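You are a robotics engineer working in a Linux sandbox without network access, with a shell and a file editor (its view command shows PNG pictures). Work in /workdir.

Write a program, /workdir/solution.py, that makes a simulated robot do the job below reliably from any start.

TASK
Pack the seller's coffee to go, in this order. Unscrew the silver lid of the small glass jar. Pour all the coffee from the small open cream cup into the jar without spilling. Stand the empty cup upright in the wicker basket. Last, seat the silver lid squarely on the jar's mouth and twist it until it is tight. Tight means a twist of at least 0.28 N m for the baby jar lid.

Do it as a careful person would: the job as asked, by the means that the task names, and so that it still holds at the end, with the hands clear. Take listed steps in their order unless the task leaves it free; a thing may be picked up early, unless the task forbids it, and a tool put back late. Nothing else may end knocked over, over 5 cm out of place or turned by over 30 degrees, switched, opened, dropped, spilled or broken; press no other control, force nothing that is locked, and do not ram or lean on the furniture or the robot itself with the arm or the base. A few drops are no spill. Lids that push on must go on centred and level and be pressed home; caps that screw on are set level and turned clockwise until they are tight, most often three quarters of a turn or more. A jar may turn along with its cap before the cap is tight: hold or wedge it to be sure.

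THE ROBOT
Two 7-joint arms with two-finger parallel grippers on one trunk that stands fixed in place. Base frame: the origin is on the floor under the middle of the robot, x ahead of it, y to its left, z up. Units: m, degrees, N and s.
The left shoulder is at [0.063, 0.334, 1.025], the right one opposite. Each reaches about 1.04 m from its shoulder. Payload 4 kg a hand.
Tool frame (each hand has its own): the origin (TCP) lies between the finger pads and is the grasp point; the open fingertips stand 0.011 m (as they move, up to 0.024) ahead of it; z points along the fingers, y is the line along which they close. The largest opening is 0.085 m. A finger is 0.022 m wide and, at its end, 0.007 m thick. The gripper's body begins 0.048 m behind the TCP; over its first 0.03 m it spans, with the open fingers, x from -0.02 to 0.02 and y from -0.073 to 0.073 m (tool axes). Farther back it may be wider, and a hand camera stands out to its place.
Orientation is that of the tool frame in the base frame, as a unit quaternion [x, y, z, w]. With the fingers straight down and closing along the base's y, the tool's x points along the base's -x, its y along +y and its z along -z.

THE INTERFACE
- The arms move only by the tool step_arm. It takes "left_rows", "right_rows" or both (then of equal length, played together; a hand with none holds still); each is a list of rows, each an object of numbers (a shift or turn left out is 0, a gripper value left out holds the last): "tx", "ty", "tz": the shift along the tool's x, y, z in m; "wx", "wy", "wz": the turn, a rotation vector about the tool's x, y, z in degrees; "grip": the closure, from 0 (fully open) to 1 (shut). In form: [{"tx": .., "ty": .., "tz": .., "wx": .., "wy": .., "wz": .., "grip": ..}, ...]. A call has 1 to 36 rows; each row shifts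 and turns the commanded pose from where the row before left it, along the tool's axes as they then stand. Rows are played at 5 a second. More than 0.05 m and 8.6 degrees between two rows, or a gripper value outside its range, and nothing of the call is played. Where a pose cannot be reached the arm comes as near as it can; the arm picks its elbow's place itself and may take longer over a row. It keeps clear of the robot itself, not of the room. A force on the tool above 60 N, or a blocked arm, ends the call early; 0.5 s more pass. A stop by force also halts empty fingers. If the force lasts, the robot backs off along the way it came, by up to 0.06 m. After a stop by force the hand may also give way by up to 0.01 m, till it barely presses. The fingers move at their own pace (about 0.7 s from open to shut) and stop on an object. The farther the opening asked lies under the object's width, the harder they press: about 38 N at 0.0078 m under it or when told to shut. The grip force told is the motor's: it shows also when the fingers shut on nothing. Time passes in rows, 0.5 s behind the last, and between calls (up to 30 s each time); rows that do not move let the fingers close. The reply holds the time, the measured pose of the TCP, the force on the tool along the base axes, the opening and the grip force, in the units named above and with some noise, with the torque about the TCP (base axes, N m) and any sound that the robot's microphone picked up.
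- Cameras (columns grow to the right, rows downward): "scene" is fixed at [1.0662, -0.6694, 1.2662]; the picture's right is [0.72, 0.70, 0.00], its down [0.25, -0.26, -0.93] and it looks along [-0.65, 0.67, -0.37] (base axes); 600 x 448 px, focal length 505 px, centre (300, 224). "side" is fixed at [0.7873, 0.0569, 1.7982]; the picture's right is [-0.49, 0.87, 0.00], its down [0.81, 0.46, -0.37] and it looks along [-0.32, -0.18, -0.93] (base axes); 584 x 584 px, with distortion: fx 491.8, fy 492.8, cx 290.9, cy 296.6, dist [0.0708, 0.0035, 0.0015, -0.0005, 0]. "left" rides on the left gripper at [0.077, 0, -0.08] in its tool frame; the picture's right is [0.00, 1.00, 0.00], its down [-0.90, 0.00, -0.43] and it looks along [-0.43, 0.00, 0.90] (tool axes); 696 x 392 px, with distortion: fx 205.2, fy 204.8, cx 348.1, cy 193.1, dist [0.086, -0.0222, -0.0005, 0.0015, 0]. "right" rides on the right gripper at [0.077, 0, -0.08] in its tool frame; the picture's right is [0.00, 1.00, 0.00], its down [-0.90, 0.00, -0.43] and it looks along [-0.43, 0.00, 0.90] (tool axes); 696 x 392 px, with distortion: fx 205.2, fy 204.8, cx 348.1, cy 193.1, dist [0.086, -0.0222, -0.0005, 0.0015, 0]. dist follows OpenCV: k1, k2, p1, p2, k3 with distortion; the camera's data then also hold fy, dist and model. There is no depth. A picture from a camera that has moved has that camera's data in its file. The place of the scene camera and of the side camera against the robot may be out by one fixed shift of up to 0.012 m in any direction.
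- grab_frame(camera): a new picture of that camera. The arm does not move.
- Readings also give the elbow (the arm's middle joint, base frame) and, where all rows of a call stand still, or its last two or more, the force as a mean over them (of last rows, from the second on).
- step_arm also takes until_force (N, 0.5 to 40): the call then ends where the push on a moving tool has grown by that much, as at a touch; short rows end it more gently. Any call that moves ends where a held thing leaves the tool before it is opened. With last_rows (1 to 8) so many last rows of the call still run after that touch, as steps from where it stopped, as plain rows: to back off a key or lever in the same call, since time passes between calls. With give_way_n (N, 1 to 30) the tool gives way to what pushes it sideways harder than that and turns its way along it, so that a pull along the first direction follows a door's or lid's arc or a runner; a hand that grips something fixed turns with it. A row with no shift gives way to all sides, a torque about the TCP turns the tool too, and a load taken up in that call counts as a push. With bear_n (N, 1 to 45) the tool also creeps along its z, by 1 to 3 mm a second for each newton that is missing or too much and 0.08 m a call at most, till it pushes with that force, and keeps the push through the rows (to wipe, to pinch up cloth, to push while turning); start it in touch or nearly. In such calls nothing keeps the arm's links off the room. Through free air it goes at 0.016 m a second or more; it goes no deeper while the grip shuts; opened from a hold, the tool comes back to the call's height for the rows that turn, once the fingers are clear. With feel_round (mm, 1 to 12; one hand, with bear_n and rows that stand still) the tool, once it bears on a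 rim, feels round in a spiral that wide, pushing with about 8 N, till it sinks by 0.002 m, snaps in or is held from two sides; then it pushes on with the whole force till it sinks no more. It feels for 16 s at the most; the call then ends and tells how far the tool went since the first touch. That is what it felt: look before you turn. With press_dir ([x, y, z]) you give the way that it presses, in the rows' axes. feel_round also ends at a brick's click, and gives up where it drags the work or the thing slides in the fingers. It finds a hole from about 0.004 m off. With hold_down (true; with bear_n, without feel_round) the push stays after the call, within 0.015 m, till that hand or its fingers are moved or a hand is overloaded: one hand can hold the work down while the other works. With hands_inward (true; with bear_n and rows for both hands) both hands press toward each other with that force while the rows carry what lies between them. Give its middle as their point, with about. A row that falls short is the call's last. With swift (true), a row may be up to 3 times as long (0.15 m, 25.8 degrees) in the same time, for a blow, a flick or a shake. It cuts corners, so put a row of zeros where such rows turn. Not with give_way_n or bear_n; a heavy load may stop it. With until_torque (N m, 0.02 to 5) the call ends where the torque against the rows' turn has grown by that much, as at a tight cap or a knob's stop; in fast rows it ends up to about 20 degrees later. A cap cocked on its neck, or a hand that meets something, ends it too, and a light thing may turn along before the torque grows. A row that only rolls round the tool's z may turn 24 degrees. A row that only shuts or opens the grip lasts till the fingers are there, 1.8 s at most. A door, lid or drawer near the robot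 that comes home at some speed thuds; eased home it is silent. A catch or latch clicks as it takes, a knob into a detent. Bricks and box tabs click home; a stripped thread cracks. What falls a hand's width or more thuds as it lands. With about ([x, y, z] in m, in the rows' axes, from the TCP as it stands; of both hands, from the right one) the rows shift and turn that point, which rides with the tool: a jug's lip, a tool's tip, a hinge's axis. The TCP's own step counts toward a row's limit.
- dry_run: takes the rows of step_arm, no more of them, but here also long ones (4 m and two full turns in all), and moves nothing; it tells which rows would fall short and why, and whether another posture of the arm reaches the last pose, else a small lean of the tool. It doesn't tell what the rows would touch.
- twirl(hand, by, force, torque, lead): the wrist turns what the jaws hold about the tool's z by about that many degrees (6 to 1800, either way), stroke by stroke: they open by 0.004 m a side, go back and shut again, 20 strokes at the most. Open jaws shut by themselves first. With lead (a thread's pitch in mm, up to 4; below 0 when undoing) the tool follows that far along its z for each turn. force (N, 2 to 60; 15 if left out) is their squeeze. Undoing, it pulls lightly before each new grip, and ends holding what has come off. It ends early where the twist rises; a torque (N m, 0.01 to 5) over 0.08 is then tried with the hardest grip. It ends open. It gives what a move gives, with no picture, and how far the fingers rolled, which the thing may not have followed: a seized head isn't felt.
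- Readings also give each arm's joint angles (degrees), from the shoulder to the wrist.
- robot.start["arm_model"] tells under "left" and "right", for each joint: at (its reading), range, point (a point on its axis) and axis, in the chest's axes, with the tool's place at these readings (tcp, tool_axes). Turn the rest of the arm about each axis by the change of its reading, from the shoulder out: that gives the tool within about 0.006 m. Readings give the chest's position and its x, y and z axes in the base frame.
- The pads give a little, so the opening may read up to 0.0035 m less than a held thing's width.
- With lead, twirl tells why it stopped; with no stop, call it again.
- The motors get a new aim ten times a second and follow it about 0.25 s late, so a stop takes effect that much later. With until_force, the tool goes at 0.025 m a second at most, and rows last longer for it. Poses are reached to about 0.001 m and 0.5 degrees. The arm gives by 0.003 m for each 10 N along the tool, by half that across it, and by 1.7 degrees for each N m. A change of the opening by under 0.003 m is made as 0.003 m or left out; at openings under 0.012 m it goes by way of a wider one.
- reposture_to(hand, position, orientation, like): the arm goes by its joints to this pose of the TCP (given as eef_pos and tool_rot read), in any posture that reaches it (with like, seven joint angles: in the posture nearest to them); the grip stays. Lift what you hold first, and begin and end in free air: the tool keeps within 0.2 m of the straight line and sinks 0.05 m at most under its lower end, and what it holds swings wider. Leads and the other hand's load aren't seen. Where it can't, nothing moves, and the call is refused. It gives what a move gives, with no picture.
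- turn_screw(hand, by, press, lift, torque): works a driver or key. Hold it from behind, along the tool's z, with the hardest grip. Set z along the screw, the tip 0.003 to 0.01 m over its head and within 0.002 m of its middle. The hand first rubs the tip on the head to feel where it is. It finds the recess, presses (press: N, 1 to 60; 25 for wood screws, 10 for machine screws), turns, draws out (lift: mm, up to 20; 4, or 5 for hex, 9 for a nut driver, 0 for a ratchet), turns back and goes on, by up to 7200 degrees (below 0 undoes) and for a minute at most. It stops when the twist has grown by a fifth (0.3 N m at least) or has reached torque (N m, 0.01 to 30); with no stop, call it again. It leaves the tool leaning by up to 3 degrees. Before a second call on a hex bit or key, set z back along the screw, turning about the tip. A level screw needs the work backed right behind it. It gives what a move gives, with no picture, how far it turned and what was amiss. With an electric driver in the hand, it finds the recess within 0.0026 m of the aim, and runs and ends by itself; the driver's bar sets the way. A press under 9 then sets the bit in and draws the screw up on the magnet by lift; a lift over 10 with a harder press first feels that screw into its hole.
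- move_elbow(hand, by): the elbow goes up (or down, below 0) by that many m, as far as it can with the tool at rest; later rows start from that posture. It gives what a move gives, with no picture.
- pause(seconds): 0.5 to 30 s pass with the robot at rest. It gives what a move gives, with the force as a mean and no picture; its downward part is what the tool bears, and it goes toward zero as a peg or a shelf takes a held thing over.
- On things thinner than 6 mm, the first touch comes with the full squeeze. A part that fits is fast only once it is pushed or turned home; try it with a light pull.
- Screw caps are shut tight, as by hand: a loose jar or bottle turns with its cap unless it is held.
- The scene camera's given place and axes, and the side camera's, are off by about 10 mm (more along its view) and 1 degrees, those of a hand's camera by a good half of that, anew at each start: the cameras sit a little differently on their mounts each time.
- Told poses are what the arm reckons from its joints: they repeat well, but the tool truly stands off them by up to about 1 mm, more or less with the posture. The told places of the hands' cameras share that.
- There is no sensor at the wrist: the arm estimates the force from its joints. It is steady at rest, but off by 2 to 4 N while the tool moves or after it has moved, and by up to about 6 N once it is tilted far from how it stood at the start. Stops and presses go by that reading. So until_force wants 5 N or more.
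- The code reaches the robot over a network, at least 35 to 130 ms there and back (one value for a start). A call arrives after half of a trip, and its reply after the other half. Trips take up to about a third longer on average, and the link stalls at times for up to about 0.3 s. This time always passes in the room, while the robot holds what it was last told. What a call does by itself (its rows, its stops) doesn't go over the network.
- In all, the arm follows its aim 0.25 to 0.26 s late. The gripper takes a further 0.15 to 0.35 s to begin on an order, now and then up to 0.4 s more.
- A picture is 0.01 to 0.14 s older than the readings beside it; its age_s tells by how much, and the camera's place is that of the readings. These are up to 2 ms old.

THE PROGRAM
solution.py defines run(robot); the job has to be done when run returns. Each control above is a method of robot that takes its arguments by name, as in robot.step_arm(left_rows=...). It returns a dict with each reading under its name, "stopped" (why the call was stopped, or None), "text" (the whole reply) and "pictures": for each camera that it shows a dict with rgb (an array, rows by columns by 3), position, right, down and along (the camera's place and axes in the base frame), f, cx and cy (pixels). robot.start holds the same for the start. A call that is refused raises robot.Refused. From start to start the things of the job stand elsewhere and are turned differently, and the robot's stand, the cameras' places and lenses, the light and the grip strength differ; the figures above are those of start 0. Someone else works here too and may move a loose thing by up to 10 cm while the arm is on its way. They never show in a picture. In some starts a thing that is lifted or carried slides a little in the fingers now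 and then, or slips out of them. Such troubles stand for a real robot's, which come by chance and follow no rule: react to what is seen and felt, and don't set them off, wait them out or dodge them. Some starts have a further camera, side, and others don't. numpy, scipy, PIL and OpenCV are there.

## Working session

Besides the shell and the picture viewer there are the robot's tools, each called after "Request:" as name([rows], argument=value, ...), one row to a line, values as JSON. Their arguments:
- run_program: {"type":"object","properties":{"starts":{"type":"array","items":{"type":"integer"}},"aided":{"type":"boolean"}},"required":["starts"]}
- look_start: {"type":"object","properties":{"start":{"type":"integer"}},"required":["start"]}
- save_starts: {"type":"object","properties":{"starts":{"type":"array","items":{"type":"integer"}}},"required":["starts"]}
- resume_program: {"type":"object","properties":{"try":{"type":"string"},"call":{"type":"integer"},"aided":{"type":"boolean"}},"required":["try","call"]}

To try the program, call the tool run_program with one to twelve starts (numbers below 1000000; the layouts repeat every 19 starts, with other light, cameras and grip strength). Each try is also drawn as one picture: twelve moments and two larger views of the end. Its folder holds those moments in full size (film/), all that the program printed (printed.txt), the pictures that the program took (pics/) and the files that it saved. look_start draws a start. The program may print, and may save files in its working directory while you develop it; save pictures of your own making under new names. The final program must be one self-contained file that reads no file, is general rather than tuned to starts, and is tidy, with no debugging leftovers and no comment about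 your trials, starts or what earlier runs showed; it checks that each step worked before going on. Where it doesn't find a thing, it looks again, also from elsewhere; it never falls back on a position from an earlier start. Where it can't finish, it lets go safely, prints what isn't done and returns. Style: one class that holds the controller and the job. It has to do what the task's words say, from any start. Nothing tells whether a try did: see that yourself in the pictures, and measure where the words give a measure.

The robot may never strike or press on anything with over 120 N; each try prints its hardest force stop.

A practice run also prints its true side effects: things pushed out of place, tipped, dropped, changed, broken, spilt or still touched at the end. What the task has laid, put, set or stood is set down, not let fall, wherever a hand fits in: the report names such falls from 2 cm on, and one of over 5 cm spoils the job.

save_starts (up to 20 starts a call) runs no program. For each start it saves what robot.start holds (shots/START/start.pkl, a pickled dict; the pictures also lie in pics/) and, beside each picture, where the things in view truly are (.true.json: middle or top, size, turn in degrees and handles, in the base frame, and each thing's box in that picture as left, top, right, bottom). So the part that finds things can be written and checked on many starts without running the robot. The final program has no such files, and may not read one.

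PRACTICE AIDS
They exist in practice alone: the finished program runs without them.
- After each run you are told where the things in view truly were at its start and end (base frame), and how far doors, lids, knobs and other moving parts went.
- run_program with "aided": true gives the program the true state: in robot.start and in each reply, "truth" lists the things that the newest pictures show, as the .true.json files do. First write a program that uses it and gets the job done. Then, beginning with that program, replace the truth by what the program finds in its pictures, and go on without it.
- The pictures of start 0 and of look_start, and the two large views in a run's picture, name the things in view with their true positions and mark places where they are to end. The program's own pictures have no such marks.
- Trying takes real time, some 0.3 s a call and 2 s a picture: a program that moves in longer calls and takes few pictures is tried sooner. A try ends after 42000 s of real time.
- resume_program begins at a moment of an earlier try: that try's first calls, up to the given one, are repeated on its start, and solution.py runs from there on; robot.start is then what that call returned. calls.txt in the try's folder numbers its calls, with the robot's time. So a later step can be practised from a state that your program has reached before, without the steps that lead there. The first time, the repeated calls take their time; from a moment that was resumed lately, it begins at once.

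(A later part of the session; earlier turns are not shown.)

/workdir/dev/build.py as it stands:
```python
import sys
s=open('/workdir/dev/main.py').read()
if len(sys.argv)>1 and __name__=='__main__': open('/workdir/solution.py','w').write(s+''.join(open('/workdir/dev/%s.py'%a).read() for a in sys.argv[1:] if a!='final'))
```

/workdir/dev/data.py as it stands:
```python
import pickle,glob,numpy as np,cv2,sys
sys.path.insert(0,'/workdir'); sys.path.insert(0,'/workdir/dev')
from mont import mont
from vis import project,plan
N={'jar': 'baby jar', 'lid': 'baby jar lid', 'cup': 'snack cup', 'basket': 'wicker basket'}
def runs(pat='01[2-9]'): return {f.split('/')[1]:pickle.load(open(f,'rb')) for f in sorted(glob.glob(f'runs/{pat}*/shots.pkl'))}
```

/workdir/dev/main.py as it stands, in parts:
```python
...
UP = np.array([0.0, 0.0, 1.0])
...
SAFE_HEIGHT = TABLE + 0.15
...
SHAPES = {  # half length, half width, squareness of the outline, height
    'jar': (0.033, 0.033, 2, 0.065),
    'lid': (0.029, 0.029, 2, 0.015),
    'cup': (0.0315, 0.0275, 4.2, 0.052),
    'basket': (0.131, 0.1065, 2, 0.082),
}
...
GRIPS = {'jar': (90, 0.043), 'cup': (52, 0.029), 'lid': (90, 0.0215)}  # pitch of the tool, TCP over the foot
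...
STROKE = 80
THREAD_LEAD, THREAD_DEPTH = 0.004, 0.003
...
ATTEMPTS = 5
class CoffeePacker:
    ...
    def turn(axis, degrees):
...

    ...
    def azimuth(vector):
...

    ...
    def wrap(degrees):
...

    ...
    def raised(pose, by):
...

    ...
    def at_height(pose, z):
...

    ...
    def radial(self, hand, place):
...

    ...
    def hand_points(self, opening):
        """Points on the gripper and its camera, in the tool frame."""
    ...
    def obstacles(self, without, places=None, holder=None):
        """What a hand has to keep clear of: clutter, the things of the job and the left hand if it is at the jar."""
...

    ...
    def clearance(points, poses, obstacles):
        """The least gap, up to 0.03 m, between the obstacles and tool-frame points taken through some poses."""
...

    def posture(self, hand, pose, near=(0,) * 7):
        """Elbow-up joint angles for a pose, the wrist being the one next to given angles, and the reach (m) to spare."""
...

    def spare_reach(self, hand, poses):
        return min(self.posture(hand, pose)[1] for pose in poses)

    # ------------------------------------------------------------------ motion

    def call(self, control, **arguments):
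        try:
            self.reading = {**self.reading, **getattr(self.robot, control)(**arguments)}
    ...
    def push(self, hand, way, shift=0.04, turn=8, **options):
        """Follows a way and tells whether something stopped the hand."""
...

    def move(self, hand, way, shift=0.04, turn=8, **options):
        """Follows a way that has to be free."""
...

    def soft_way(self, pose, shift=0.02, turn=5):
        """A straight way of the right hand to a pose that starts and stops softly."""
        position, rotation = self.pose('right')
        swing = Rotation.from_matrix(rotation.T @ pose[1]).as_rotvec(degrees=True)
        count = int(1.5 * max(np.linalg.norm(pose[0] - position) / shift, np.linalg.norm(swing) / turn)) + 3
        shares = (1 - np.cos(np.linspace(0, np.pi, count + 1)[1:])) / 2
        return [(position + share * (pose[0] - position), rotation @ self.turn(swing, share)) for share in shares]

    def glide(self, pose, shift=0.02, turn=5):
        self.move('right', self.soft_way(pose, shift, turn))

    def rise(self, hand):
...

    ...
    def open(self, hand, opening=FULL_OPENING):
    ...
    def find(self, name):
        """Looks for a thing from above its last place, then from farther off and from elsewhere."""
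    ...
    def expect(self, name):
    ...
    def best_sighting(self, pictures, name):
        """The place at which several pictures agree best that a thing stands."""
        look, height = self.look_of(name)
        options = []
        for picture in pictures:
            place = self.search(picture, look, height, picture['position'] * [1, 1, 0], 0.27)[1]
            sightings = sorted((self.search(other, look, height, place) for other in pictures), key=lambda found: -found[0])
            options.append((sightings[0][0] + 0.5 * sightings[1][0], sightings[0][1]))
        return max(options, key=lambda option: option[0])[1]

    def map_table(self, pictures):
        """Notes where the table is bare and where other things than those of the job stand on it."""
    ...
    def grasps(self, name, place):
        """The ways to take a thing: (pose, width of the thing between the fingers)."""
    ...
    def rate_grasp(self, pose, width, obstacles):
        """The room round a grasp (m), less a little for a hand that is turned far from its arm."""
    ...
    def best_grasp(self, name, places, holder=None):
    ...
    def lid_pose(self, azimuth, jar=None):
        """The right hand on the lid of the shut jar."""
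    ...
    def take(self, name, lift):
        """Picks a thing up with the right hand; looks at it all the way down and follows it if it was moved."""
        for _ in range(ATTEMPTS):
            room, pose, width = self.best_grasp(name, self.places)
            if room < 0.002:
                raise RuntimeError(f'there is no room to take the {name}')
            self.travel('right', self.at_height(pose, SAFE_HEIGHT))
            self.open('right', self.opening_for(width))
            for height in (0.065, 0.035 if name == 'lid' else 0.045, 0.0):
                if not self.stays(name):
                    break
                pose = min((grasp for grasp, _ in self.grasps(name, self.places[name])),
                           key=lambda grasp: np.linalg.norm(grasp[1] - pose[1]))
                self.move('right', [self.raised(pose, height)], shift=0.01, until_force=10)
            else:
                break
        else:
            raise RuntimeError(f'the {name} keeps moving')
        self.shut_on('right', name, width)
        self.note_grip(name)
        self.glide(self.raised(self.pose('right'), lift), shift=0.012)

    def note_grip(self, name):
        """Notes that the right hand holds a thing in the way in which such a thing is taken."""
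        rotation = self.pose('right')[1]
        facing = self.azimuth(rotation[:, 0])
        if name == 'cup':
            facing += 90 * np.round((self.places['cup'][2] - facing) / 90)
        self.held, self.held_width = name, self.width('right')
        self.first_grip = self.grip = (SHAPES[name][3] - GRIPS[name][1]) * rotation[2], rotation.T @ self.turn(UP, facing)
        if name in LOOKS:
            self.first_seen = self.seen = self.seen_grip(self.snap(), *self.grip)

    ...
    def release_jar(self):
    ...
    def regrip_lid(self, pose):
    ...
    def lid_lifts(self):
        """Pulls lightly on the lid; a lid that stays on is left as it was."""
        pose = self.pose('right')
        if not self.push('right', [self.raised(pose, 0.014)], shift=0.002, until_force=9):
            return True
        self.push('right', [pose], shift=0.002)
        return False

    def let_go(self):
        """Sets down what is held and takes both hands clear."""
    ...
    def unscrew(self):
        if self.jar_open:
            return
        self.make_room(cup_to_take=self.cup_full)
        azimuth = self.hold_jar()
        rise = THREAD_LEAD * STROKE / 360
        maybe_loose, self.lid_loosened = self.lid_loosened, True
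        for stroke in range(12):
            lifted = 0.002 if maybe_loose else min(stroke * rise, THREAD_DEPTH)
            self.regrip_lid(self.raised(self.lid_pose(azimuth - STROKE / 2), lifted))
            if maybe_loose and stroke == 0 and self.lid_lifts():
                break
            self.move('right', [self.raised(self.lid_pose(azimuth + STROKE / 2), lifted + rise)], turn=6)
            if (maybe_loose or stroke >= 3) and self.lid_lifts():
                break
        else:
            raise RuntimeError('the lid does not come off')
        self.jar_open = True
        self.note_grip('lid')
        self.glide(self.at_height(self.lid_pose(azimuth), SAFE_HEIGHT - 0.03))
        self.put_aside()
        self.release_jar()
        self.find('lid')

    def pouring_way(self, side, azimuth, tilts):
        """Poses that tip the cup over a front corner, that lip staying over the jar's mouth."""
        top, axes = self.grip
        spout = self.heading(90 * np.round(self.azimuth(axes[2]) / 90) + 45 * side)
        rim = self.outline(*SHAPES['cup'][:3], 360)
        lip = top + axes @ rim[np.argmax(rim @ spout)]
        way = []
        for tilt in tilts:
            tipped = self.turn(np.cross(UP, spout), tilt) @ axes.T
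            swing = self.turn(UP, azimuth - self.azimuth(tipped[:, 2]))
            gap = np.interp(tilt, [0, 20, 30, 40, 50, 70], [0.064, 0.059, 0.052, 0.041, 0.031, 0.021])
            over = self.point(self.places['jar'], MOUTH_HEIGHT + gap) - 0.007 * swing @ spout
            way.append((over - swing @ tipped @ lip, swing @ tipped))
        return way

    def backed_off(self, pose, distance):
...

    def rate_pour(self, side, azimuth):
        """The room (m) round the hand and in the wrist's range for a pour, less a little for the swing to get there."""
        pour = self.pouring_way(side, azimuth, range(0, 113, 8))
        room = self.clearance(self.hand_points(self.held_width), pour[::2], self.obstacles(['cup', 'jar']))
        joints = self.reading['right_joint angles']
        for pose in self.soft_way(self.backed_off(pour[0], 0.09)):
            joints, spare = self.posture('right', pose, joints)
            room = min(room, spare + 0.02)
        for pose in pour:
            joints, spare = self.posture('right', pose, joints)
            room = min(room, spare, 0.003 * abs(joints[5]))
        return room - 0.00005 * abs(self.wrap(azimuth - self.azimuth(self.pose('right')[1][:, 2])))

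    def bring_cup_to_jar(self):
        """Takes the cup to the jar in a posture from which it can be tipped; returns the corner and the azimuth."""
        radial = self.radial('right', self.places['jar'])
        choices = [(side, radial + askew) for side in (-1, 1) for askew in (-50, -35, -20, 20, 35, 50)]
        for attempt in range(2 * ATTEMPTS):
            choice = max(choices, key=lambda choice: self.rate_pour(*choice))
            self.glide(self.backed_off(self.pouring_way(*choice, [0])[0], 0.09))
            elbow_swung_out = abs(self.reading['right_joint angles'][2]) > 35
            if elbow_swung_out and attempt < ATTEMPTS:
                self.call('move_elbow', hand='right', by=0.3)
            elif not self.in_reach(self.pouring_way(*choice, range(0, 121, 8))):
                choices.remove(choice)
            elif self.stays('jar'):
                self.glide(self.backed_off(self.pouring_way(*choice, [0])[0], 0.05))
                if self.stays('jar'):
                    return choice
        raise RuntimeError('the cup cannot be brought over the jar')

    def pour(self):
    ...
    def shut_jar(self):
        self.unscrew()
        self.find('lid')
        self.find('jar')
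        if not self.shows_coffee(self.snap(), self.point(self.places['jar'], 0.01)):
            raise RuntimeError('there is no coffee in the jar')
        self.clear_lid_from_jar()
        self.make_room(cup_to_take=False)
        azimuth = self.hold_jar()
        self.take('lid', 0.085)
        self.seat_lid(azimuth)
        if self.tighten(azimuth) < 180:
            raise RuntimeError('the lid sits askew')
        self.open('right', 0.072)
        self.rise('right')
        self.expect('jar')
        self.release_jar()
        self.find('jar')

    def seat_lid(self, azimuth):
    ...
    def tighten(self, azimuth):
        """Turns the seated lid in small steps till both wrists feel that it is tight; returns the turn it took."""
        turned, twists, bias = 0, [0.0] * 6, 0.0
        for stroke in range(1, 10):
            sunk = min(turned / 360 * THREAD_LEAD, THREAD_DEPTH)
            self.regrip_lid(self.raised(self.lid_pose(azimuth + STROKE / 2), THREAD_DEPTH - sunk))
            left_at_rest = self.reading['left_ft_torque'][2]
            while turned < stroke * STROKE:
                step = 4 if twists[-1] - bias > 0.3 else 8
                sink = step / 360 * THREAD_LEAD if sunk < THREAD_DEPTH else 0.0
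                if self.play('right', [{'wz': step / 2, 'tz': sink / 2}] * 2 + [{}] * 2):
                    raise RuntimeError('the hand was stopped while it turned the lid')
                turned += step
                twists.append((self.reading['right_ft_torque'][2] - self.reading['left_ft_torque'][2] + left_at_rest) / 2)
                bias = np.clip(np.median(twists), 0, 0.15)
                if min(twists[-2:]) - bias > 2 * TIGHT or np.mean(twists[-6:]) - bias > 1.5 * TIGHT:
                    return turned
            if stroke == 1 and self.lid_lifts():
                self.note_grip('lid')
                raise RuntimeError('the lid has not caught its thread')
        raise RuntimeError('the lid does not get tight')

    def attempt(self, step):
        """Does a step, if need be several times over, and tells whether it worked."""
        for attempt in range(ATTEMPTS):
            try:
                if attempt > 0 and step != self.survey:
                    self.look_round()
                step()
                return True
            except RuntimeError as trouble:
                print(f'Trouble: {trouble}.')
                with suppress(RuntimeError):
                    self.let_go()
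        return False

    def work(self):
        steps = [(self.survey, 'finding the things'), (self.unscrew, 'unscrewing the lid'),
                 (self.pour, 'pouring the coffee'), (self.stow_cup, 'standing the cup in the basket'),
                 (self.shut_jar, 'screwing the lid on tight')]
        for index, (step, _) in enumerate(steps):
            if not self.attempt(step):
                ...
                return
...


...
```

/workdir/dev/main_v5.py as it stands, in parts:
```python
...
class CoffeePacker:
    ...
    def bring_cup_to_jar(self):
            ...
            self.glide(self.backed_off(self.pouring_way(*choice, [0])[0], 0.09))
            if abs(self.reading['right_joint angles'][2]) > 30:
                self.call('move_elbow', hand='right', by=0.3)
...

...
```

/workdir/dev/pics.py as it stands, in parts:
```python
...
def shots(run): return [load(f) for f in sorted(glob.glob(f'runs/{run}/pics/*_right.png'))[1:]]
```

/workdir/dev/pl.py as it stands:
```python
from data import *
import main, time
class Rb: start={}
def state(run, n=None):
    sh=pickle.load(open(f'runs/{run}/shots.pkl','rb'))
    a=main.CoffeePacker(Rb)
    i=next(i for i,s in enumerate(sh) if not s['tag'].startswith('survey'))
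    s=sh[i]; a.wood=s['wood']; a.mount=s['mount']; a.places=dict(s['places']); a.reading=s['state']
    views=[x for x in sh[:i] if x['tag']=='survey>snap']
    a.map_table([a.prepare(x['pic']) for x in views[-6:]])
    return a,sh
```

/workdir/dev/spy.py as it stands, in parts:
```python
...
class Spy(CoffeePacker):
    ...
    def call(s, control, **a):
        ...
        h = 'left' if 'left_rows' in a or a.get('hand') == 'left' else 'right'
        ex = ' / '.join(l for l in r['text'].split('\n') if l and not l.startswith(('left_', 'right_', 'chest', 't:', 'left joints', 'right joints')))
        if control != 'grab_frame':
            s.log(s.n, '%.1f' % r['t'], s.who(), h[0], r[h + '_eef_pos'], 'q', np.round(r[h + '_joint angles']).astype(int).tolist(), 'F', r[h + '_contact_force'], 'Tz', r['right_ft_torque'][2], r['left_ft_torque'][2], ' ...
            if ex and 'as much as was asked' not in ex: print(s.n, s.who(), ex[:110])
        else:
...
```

```bash
cd /workdir; python3 - <<'E'
s=open('dev/main.py').read()
def rep(a,b):
    global s
    assert s.count(a)==1,(s.count(a),a); s=s.replace(a,b)
rep('''    def spare_reach(self, hand, poses):
        return min(self.posture(hand, pose)[1] for pose in poses)
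''','''    def spare_reach(self, hand, poses):
        return min(self.posture(hand, pose)[1] for pose in poses)

    def rate_wrist(self, poses):
        """Counts a bent right wrist as room (m): near a straight one the arm moves in jerks, which coffee does not bear."""
        return 0.015 + 0.0005 * min(abs(self.posture('right', pose)[0][5]) for pose in poses)
''')
rep('''        return max(options, key=lambda option: option[0])

    def holder_way''','''        return max(options, key=lambda option: min(option[0], self.rate_wrist([option[1], self.raised(option[1], 0.07)])))

    def holder_way''')
rep('''        """Pulls lightly on the lid; a lid that stays on is left as it was."""
        pose = self.pose('right')
        if not self.push('right', [self.raised(pose, 0.014)], shift=0.002, until_force=9):
            return True
        self.push('right', [pose], shift=0.002)
        return False
''','''        """Pulls lightly on the lid and tells whether it came up without the jar; if not, lets go of it."""
        stopped = self.push('right', [self.raised(self.pose('right'), 0.014)], shift=0.002, until_force=9)
        if not stopped and self.pose('left')[0][2] < self.holder[-1][0][2] + 0.004:
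            return True
        self.open('right', 2 * SHAPES['lid'][0] + 0.014)
        self.push('left', self.holder[-1:], shift=0.002)
        return False

    def lid_comes_off(self, azimuth):
        """Undoes the lid stroke by stroke till it lifts; one that was turned before may be free already."""
        if self.lid_loosened:
            self.regrip_lid(self.raised(self.lid_pose(azimuth), THREAD_DEPTH))
            if self.lid_lifts():
                return True
        self.lid_loosened, rise = True, THREAD_LEAD * STROKE / 360
        for stroke in range(9):
            lifted = min(stroke * rise, THREAD_DEPTH)
            self.regrip_lid(self.raised(self.lid_pose(azimuth - STROKE / 2), lifted))
            self.move('right', [self.raised(self.lid_pose(azimuth + STROKE / 2), lifted + rise)], turn=6)
            if stroke >= 3 and self.lid_lifts():
                return True
        return False
''')
a=s.index("        rise = THREAD_LEAD * STROKE / 360\n        maybe_loose"); b=s.index("        self.jar_open = True\n        self.note_grip('lid')")
s=s[:a]+"        if not self.lid_comes_off(azimuth):\n            raise RuntimeError('the lid does not come off')\n"+s[b:]
rep('''            if stroke == 1 and self.lid_lifts():
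                self.note_grip('lid')
                raise RuntimeError('the lid has not caught its thread')
''','')
rep('''            raise RuntimeError('the lid sits askew')
        self.open('right', 0.072)
        self.rise('right')
        self.expect('jar')
        self.release_jar()
        self.find('jar')
''','''            raise RuntimeError('the lid sits askew')
''')
rep('''    def attempt(self, step):''','''    def leave_jar(self):
        """Takes the hands clear and sees that the jar stands with its lid on."""
        if self.jar_open:
            self.shut_jar()
        self.let_go()
        self.find('jar')

    def attempt(self, step):''')
rep('''(self.shut_jar, 'screwing the lid on tight')]''','''(self.shut_jar, 'screwing the lid on tight'), (self.leave_jar, 'checking the shut jar')]''')
rep('''        joints = self.reading['right_joint angles']
        for pose in self.soft_way(self.backed_off(pour[0], 0.09)):
            joints, spare = self.posture('right', pose, joints)
            room = min(room, spare + 0.02)
        for pose in pour:
            joints, spare = self.posture('right', pose, joints)
            room = min(room, spare, 0.003 * abs(joints[5]))
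        return room -''','''        carry, joints = self.soft_way(self.backed_off(pour[0], 0.09)), self.reading['right_joint angles']
        for pose in carry:
            joints, spare = self.posture('right', pose, joints)
            room = min(room, spare + 0.02)
        for pose in pour:
            joints, spare = self.posture('right', pose, joints)
            room = min(room, spare, 0.001 * abs(joints[5]))
        return min(room, 0.005 + self.rate_wrist(carry)) -''')
rep("for askew in (-50, -35, -20, 20, 35, 50)]","for askew in (-60, -45, -35, -25, 25, 35, 45, 60)]")
rep("[2]) > 35","[2]) > 30")
open('dev/main.py','w').write(s)
E
cat > dev/t_sing2.py <<'E'
from pl import *
import os
from main import *
seen={}
for d in sorted(os.listdir('runs'),reverse=True):
    if d[:3] in ('032','025','020','018') and os.path.exists(f'runs/{d}/shots.pkl'): seen.setdefault(int(d.split('start')[1])%19,d)
for lay,d in sorted(seen.items()):
    a,sh=state(d)
    s=[s for s in sh if s['tag'].startswith('pour>take>stays')]
    s=[x for x in s if x['held'] is None][-1]; a.places=dict(s['places']); a.jar_open=True
    room,pose,w=a.best_grasp('cup',a.places); R=pose[1]
    facing=a.azimuth(R[:,0]); ask=a.wrap(facing-a.radial('right',pose[0]))
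    a.held,a.held_width='cup',w; a.grip=(SHAPES['cup'][3]-GRIPS['cup'][1])*R[2],R.T@a.turn(UP,facing)
    up=a.raised(pose,.085); q=a.posture('right',a.at_height(pose,SAFE_HEIGHT))[0]; q=a.posture('right',up,q)[0]
    a.reading={'right_eef_pos':up[0],'right_tool_rot':Rotation.from_matrix(R).as_quat(),'right_joint angles':q}
    rad=a.radial('right',a.places['jar'])
    ch=sorted([(a.rate_pour(sd,rad+k),sd,k) for sd in (-1,1) for k in (-60,-45,-35,-25,25,35,45,60)],reverse=True)
    _,sd,k=ch[0]; pour=a.pouring_way(sd,rad+k,range(0,113,8)); J=[q]
    carry=a.soft_way(a.backed_off(pour[0],.09))
    for p in carry+pour: J.append(a.posture('right',p,J[-1])[0])
    J=np.array(J); n=len(carry)+1
    print(lay,'grasp %4.0f room %2.0f q567'%(ask,room*1e3),q[4:].round().astype(int),' '.join('%d/%d:%.0f'%(sd,k,r*1e3) for r,sd,k in ch[:3]),'minJ6 carry %.0f pour %.0f'%(abs(J[:n,5]).min(),abs(J[n:,5]).min()),'maxJ5 %.0f J7 %.0f J4 %.0f'%(abs(J[:,4]).max(),abs(J[:,6]).max(),J[:,3].max()),'end',J[-1,4:].round().astype(int))
E
python3 dev/t_sing2.py
```

```text
0 grasp  -12 room 30 q567 [ 51  13 -64] 1/-35:27 1/-45:24 1/-25:20 minJ6 carry 13 pour 29 maxJ5 119 J7 115 J4 119 end [119  80 -35]
1 grasp  -32 room 29 q567 [  76   29 -117] 1/-60:30 1/-45:29 1/-35:28 minJ6 carry 29 pour 51 maxJ5 88 J7 119 J4 124 end [ 88  84 -11]
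2 grasp  -67 room 26 q567 [  49   55 -128] 1/-60:-0 1/-45:-1 1/-35:-1 minJ6 carry 55 pour 49 maxJ5 87 J7 128 J4 112 end [ 87  84 -14]
3 grasp   46 room 28 q567 [-57  41 107] -1/35:30 -1/45:30 -1/60:29 minJ6 carry 36 pour 30 maxJ5 120 J7 109 J4 113 end [-120   77   30]
4 grasp   66 room 26 q567 [-44  61 108] -1/45:30 -1/35:28 -1/60:24 minJ6 carry 46 pour 37 maxJ5 105 J7 116 J4 110 end [-105   80   27]
5 grasp   33 room 29 q567 [-62  31  98] -1/45:28 -1/35:28 -1/60:28 minJ6 carry 31 pour 38 maxJ5 105 J7 114 J4 107 end [-105   79   24]
6 grasp   35 room 29 q567 [-62  32 102] -1/35:30 -1/45:29 -1/60:28 minJ6 carry 32 pour 32 maxJ5 121 J7 102 J4 107 end [-121   73   24]
7 grasp   36 room 27 q567 [-59  34  98] -1/45:29 -1/35:29 -1/60:28 minJ6 carry 34 pour 38 maxJ5 105 J7 113 J4 107 end [-105   79   24]
8 grasp   97 room 21 q567 [-34  91 119] -1/45:29 -1/35:28 -1/60:26 minJ6 carry 46 pour 38 maxJ5 105 J7 119 J4 107 end [-105   79   24]
9 grasp   86 room 23 q567 [-38  74 123] -1/35:28 -1/45:28 -1/60:25 minJ6 carry 37 pour 31 maxJ5 121 J7 123 J4 108 end [-121   75   26]
10 grasp  -90 room 22 q567 [  37   75 -126] 1/-35:26 1/-45:21 1/-25:17 minJ6 carry 37 pour 31 maxJ5 121 J7 126 J4 108 end [121  75 -27]
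11 grasp   69 room 25 q567 [-47  57 123] -1/60:25 -1/45:24 -1/35:23 minJ6 carry 57 pour 49 maxJ5 87 J7 123 J4 104 end [-87  84  14]
12 grasp  -70 room 25 q567 [  44   62 -115] 1/-45:28 1/-35:26 1/-25:17 minJ6 carry 46 pour 37 maxJ5 105 J7 117 J4 110 end [105  80 -26]
13 grasp  -33 room 29 q567 [  73   30 -115] 1/-35:29 1/-45:25 1/-25:19 minJ6 carry 30 pour 30 maxJ5 120 J7 116 J4 122 end [120  77 -30]
14 grasp  -75 room 24 q567 [  42   66 -116] 1/-45:27 1/-35:26 1/-25:17 minJ6 carry 46 pour 38 maxJ5 105 J7 117 J4 107 end [105  79 -24]
15 grasp   76 room 24 q567 [-40  71 111] -1/60:30 -1/45:29 -1/35:28 minJ6 carry 63 pour 53 maxJ5 89 J7 112 J4 84 end [-89  83   6]
16 grasp  -83 room 23 q567 [  40   69 -125] 1/-60:27 1/-45:27 1/-35:25 minJ6 carry 61 pour 49 maxJ5 87 J7 126 J4 97 end [ 87  84 -14]
17 grasp  -35 room 29 q567 [  69   31 -111] 1/-35:27 1/-25:18 1/-45:13 minJ6 carry 31 pour 29 maxJ5 119 J7 115 J4 121 end [119  80 -34]
18 grasp   29 room 29 q567 [-52  30  81] -1/35:29 -1/45:28 -1/60:28 minJ6 carry 30 pour 32 maxJ5 121 J7 102 J4 105 end [-121   73   24]
```

```bash
cd /workdir; cat >> dev/t_sing2.py <<'E'
    if lay==2:
        print(d,a.places)
        ob=a.obstacles(['cup','jar'])
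        for sd,k in ((1,-60),(1,-45),(1,-35),(1,-25),(1,-20),(-1,35)):
            pour=a.pouring_way(sd,rad+k,range(0,113,8)); H=a.hand_points(w)
            sw=np.vstack([H@R.T+p for p,R in pour[::2]]); dd,ii=ob.query(sw); j=dd.argmin()
            carry=a.soft_way(a.backed_off(pour[0],.09))
            print(sd,k,'gap %.3f'%dd[j],ob.data[ii[j]].round(3),'spare',round(a.spare_reach('right',pour),3),round(a.spare_reach('right',carry),3),'%.3f'%a.rate_pour(sd,rad+k))
        break
E
python3 dev/t_sing2.py | tail -8
```

```text
2 grasp  -67 room 26 q567 [  49   55 -128] 1/-60:-0 1/-45:-1 1/-35:-1 minJ6 carry 55 pour 49 maxJ5 87 J7 128 J4 112 end [ 87  84 -14]
025_start97 {'jar': array([ 0.6306018 , -0.15166761,  0.        ]), 'cup': array([  0.4946823 ,  -0.33908644, 111.92799125]), 'basket': array([5.66882605e-01, 5.56114124e-02, 9.09968714e+01]), 'lid': array([ 0.62903085, -0.33073982,  0.        ])}
1 -60 gap 0.001 [ 0.577 -0.053  0.859] spare 0.061 0.066 -0.000
1 -45 gap 0.001 [ 0.502 -0.03   0.876] spare 0.023 0.065 -0.001
1 -35 gap 0.001 [ 0.56  -0.059  0.87 ] spare 0.009 0.053 -0.001
1 -25 gap 0.001 [ 0.545 -0.072  0.87 ] spare 0.024 0.039 -0.002
1 -20 gap 0.005 [ 0.559 -0.075  0.87 ] spare -0.01 0.033 0.002
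-1 35 gap 0.025 [ 0.588 -0.073  0.882] spare 0.009 0.022 -0.412
```

```bash
cd /workdir; python3 - <<'E'
s=open('dev/main.py').read()
def rep(a,b):
    global s
    assert s.count(a)==1,(s.count(a),a); s=s.replace(a,b)
rep('''    def rate_wrist(self, poses):
        """Counts a bent right wrist as room (m): near a straight one the arm moves in jerks, which coffee does not bear."""
        return 0.015 + 0.0005 * min(abs(self.posture('right', pose)[0][5]) for pose in poses)

''','')
rep('''        return max(options, key=lambda option: min(option[0], self.rate_wrist([option[1], self.raised(option[1], 0.07)])))
''','''        return max(options, key=lambda option: option[0])
''')
rep('''            room, pose, width = self.best_grasp(name, self.places)
            if room < 0.002:''','''            to_pour = name == 'cup' and self.cup_full
            room, pose, width = self.best_pouring_grasp(lift) if to_pour else self.best_grasp(name, self.places)
            if room < 0.002:''')
rep('''    def note_grip(self, name):
        """Notes that the right hand holds a thing in the way in which such a thing is taken."""
        rotation = self.pose('right')[1]
        facing = self.azimuth(rotation[:, 0])
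        if name == 'cup':
            facing += 90 * np.round((self.places['cup'][2] - facing) / 90)
        self.held, self.held_width = name, self.width('right')
        self.first_grip = self.grip = (SHAPES[name][3] - GRIPS[name][1]) * rotation[2], rotation.T @ self.turn(UP, facing)
''','''    def grip_on(self, name, rotation):
        """The top and the axes, in the tool frame, of a standing thing that is taken with the hand turned so."""
        facing = self.azimuth(rotation[:, 0])
        if name == 'cup':
            facing += 90 * np.round((self.places['cup'][2] - facing) / 90)
        return (SHAPES[name][3] - GRIPS[name][1]) * rotation[2], rotation.T @ self.turn(UP, facing)

    def note_grip(self, name):
        self.held, self.held_width = name, self.width('right')
        self.first_grip = self.grip = self.grip_on(name, self.pose('right')[1])
''')
rep('''    def pouring_way(self, side, azimuth, tilts):
        """Poses that tip the cup over a front corner, that lip staying over the jar's mouth."""
        top, axes = self.grip
''','''    def pours(self):
        """The ways to pour: (front corner of the cup, azimuth of the hand)."""
        radial = self.radial('right', self.places['jar'])
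        return [(side, radial + sign * askew) for side in (-1, 1) for sign in (-1, 1) for askew in (20, 28, 35, 45, 60)]

    def pouring_way(self, side, azimuth, tilts, grip=None):
        """Poses that tip the cup over a front corner, that lip staying over the jar's mouth."""
        top, axes = grip or self.grip
''')
a=s.index("    def rate_pour("); b=s.index("    def bring_cup_to_jar(")
s=s[:a]+'''    def rate_pour(self, choice, grip, start, joints, obstacles):
        """The room (m) round the hand and in the wrist for a pour, less a little for the swing to get there.

        A bent wrist counts as room: near a straight one the arm jerks, and the coffee would slosh.
        """
        pour = self.pouring_way(*choice, range(0, 113, 8), grip)
        room = self.clearance(self.hand_points(2 * SHAPES['cup'][0]), pour[::2], obstacles)
        for pose in self.soft_way(start, self.backed_off(pour[0], 0.09)):
            joints, spare = self.posture('right', pose, joints)
            room = min(room, spare + 0.02, 0.015 + 0.0005 * abs(joints[5]))
        for pose in pour:
            joints, spare = self.posture('right', pose, joints)
            room = min(room, spare, 0.001 * abs(joints[5]))
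        return room - 0.00005 * abs(self.wrap(choice[1] - self.azimuth(start[1][:, 2])))

    def best_pouring_grasp(self, lift):
        """The grasp of the full cup that leaves most room there and in the pour: (room there, pose, width)."""
        round_cup, round_jar = self.obstacles(['cup']), self.obstacles(['cup', 'jar'])
        options = []
        for pose, width in self.grasps('cup', self.places['cup']):
            room, start = self.rate_grasp(pose, width, round_cup), self.raised(pose, lift)
            grip, joints = self.grip_on('cup', pose[1]), self.posture('right', start)[0]
            if room > 0.002:
                pour = max(self.rate_pour(choice, grip, start, joints, round_jar) for choice in self.pours())
                options.append((min(room, pour), room, pose, width))
        if not options:
            raise RuntimeError('there is no room to take the cup')
        return max(options, key=lambda option: option[0])[1:]

'''+s[b:]
rep('''        radial = self.radial('right', self.places['jar'])
        choices = [(side, radial + askew) for side in (-1, 1) for askew in (-60, -45, -35, -25, 25, 35, 45, 60)]
        for attempt in range(2 * ATTEMPTS):
            choice = max(choices, key=lambda choice: self.rate_pour(*choice))
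''','''        choices = self.pours()
        for attempt in range(2 * ATTEMPTS):
            state = self.grip, self.pose('right'), self.reading['right_joint angles'], self.obstacles(['cup', 'jar'])
            choice = max(choices, key=lambda choice: self.rate_pour(choice, *state))
''')
rep('''    def soft_way(self, pose, shift=0.02, turn=5):
        """A straight way of the right hand to a pose that starts and stops softly."""
        position, rotation = self.pose('right')
''','''    def soft_way(self, start, pose, shift=0.02, turn=5):
        """A straight way from one pose to another that starts and stops softly."""
        position, rotation = start
''')
rep("self.soft_way(pose, shift, turn))","self.soft_way(self.pose('right'), pose, shift, turn))")
open('dev/main.py','w').write(s)
E
cat > dev/t_sing2.py <<'E'
from pl import *
import os,time
from main import *
seen={}
for d in sorted(os.listdir('runs'),reverse=True):
    if d[:3] in ('032','025','020','018') and os.path.exists(f'runs/{d}/shots.pkl'): seen.setdefault(int(d.split('start')[1])%19,d)
for lay,d in sorted(seen.items()):
    a,sh=state(d)
    s=[s for s in sh if s['tag'].startswith('pour>take>stays')]
    s=[x for x in s if x['held'] is None][-1]; a.places=dict(s['places']); a.jar_open=True
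    t=time.process_time(); room,pose,w=a.best_pouring_grasp(.085); R=pose[1]; t=time.process_time()-t
    facing=a.azimuth(R[:,0]); ask=a.wrap(facing-a.radial('right',pose[0]))
    a.grip=a.grip_on('cup',R)
    up=a.raised(pose,.085); q=a.posture('right',up)[0]
    rad=a.radial('right',a.places['jar']); ob=a.obstacles(['cup','jar'])
    ch=sorted([(a.rate_pour(c,a.grip,up,q,ob),c[0],c[1]-rad) for c in a.pours()],reverse=True)
    _,sd,k=ch[0]; pour=a.pouring_way(sd,rad+k,range(0,113,8)); J=[q]
    carry=a.soft_way(up,a.backed_off(pour[0],.09))
    for p in carry+pour: J.append(a.posture('right',p,J[-1])[0])
    J=np.array(J); n=len(carry)+1
    print(lay,'%.1fs grasp %4.0f room %2.0f q567'%(t,ask,room*1e3),q[4:].round().astype(int),' '.join('%d/%.0f:%.0f'%(sd,k,r*1e3) for r,sd,k in ch[:3]),'minJ6 carry %.0f pour %.0f'%(abs(J[:n,5]).min(),abs(J[n:,5]).min()),'maxJ5 %.0f J7 %.0f J4 %.0f'%(abs(J[:,4]).max(),abs(J[:,6]).max(),J[:,3].max()))
E
python3 dev/t_sing2.py
```

```text
0 0.1s grasp  -12 room 30 q567 [ 51  13 -64] 1/-35:22 1/-28:21 1/-45:21 minJ6 carry 13 pour 29 maxJ5 119 J7 115 J4 119
1 0.4s grasp  -32 room 29 q567 [  76   29 -117] 1/-60:29 1/-45:28 1/-35:28 minJ6 carry 29 pour 51 maxJ5 88 J7 119 J4 124
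2 0.4s grasp   23 room 19 q567 [ 86 -23 -53] 1/28:25 1/35:25 1/45:24 minJ6 carry 23 pour 28 maxJ5 154 J7 135 J4 135
3 0.2s grasp   46 room 28 q567 [-57  41 107] -1/35:30 -1/45:30 -1/60:29 minJ6 carry 36 pour 30 maxJ5 120 J7 109 J4 113
4 0.2s grasp  -24 room 29 q567 [ 63  23 -90] 1/-45:26 1/-35:26 1/-28:22 minJ6 carry 23 pour 37 maxJ5 105 J7 116 J4 115
5 0.2s grasp   33 room 29 q567 [-62  31  98] -1/35:29 -1/45:28 -1/60:28 minJ6 carry 31 pour 30 maxJ5 119 J7 112 J4 116
6 0.2s grasp   35 room 29 q567 [-62  32 102] -1/35:30 -1/45:29 -1/60:28 minJ6 carry 32 pour 32 maxJ5 121 J7 102 J4 107
7 0.1s grasp   36 room 27 q567 [-59  34  98] -1/45:29 -1/35:29 -1/60:28 minJ6 carry 34 pour 38 maxJ5 105 J7 113 J4 107
8 0.4s grasp   97 room 21 q567 [-34  91 119] -1/45:29 -1/35:28 -1/60:26 minJ6 carry 46 pour 38 maxJ5 105 J7 119 J4 107
9 0.3s grasp   86 room 23 q567 [-38  74 123] -1/35:28 -1/45:28 -1/60:25 minJ6 carry 37 pour 31 maxJ5 121 J7 123 J4 108
10 0.4s grasp  -90 room 22 q567 [  37   75 -126] 1/-35:26 1/-45:21 1/-28:20 minJ6 carry 37 pour 31 maxJ5 121 J7 126 J4 108
11 0.3s grasp   69 room 25 q567 [-47  57 123] -1/60:25 -1/45:24 -1/35:23 minJ6 carry 57 pour 49 maxJ5 88 J7 123 J4 104
12 0.4s grasp  -70 room 25 q567 [  44   62 -115] 1/-45:28 1/-35:26 1/-28:19 minJ6 carry 46 pour 37 maxJ5 105 J7 117 J4 110
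13 0.4s grasp  -33 room 29 q567 [  73   30 -115] 1/-35:29 1/-45:25 1/-28:22 minJ6 carry 30 pour 30 maxJ5 120 J7 116 J4 122
14 0.4s grasp  -75 room 24 q567 [  42   66 -116] 1/-45:27 1/-35:26 1/-28:20 minJ6 carry 46 pour 38 maxJ5 105 J7 117 J4 107
15 0.2s grasp   76 room 24 q567 [-40  71 111] -1/60:30 -1/45:29 -1/35:28 minJ6 carry 62 pour 54 maxJ5 89 J7 112 J4 85
16 0.3s grasp  -83 room 23 q567 [  40   69 -125] 1/-60:27 1/-45:27 1/-35:25 minJ6 carry 61 pour 49 maxJ5 87 J7 126 J4 97
17 0.4s grasp   55 room 27 q567 [-54  48 115] -1/45:29 -1/60:29 -1/35:28 minJ6 carry 46 pour 37 maxJ5 105 J7 116 J4 110
18 0.2s grasp   29 room 29 q567 [-52  30  81] -1/35:29 -1/45:28 -1/60:28 minJ6 carry 30 pour 32 maxJ5 121 J7 102 J4 105
```

```bash
cd /workdir; python3 - <<'E'
s=open('dev/main.py').read()
a='''            grip, joints = self.grip_on('cup', pose[1]), self.posture('right', start)[0]
'''
b='''            grip, joints = self.grip_on('cup', pose[1]), self.posture('right', self.at_height(pose, SAFE_HEIGHT))[0]
'''
assert a in s; open('dev/main.py','w').write(s.replace(a,b))
s=open('dev/t_sing2.py').read()
open('dev/t_sing2.py','w').write(s.replace("q=a.posture('right',up)[0]","q=a.posture('right',up,a.posture('right',a.at_height(pose,.95))[0])[0]"))
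E
python3 dev/t_sing2.py | sed -n '1,5p;12p'
python3 - <<'E'
s=open('/workdir/dev/spy.py').read()
s=s.replace("if l and not l.startswith(('left_',","if l and not l.startswith(('stops so far', 'left_',")
s=s.replace("if ex and 'as much as was asked' not in ex:","if ex and 'as much as was asked' not in ex and 'every row is in' not in ex:")
open('/workdir/dev/spy.py','w').write(s)
E
python3 dev/build.py spy; python3 -m pyflakes dev/main.py 2>&1 | head
```

```text
0 0.1s grasp  -12 room 30 q567 [ 51  13 -64] 1/-35:22 1/-28:21 1/-45:21 minJ6 carry 13 pour 29 maxJ5 119 J7 115 J4 119
1 0.3s grasp  -32 room 29 q567 [  76   29 -117] 1/-60:29 1/-45:28 1/-35:28 minJ6 carry 29 pour 51 maxJ5 88 J7 119 J4 124
2 0.3s grasp   23 room 19 q567 [-94  23 127] -1/60:23 -1/45:23 -1/28:22 minJ6 carry 23 pour 49 maxJ5 94 J7 127 J4 135
3 0.2s grasp   46 room 28 q567 [-57  41 107] -1/35:30 -1/45:30 -1/60:29 minJ6 carry 36 pour 30 maxJ5 120 J7 109 J4 113
4 0.2s grasp  -24 room 29 q567 [ 63  23 -90] 1/-45:26 1/-35:26 1/-28:22 minJ6 carry 23 pour 37 maxJ5 105 J7 116 J4 115
11 0.3s grasp   69 room 25 q567 [-47  57 123] -1/60:25 -1/45:24 -1/35:23 minJ6 carry 57 pour 49 maxJ5 88 J7 123 J4 104
python3.13: No module named pyflakes
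```

```bash
cd /workdir; cp dev/main.py dev/main_v8.py
```

```text
(no output)
```

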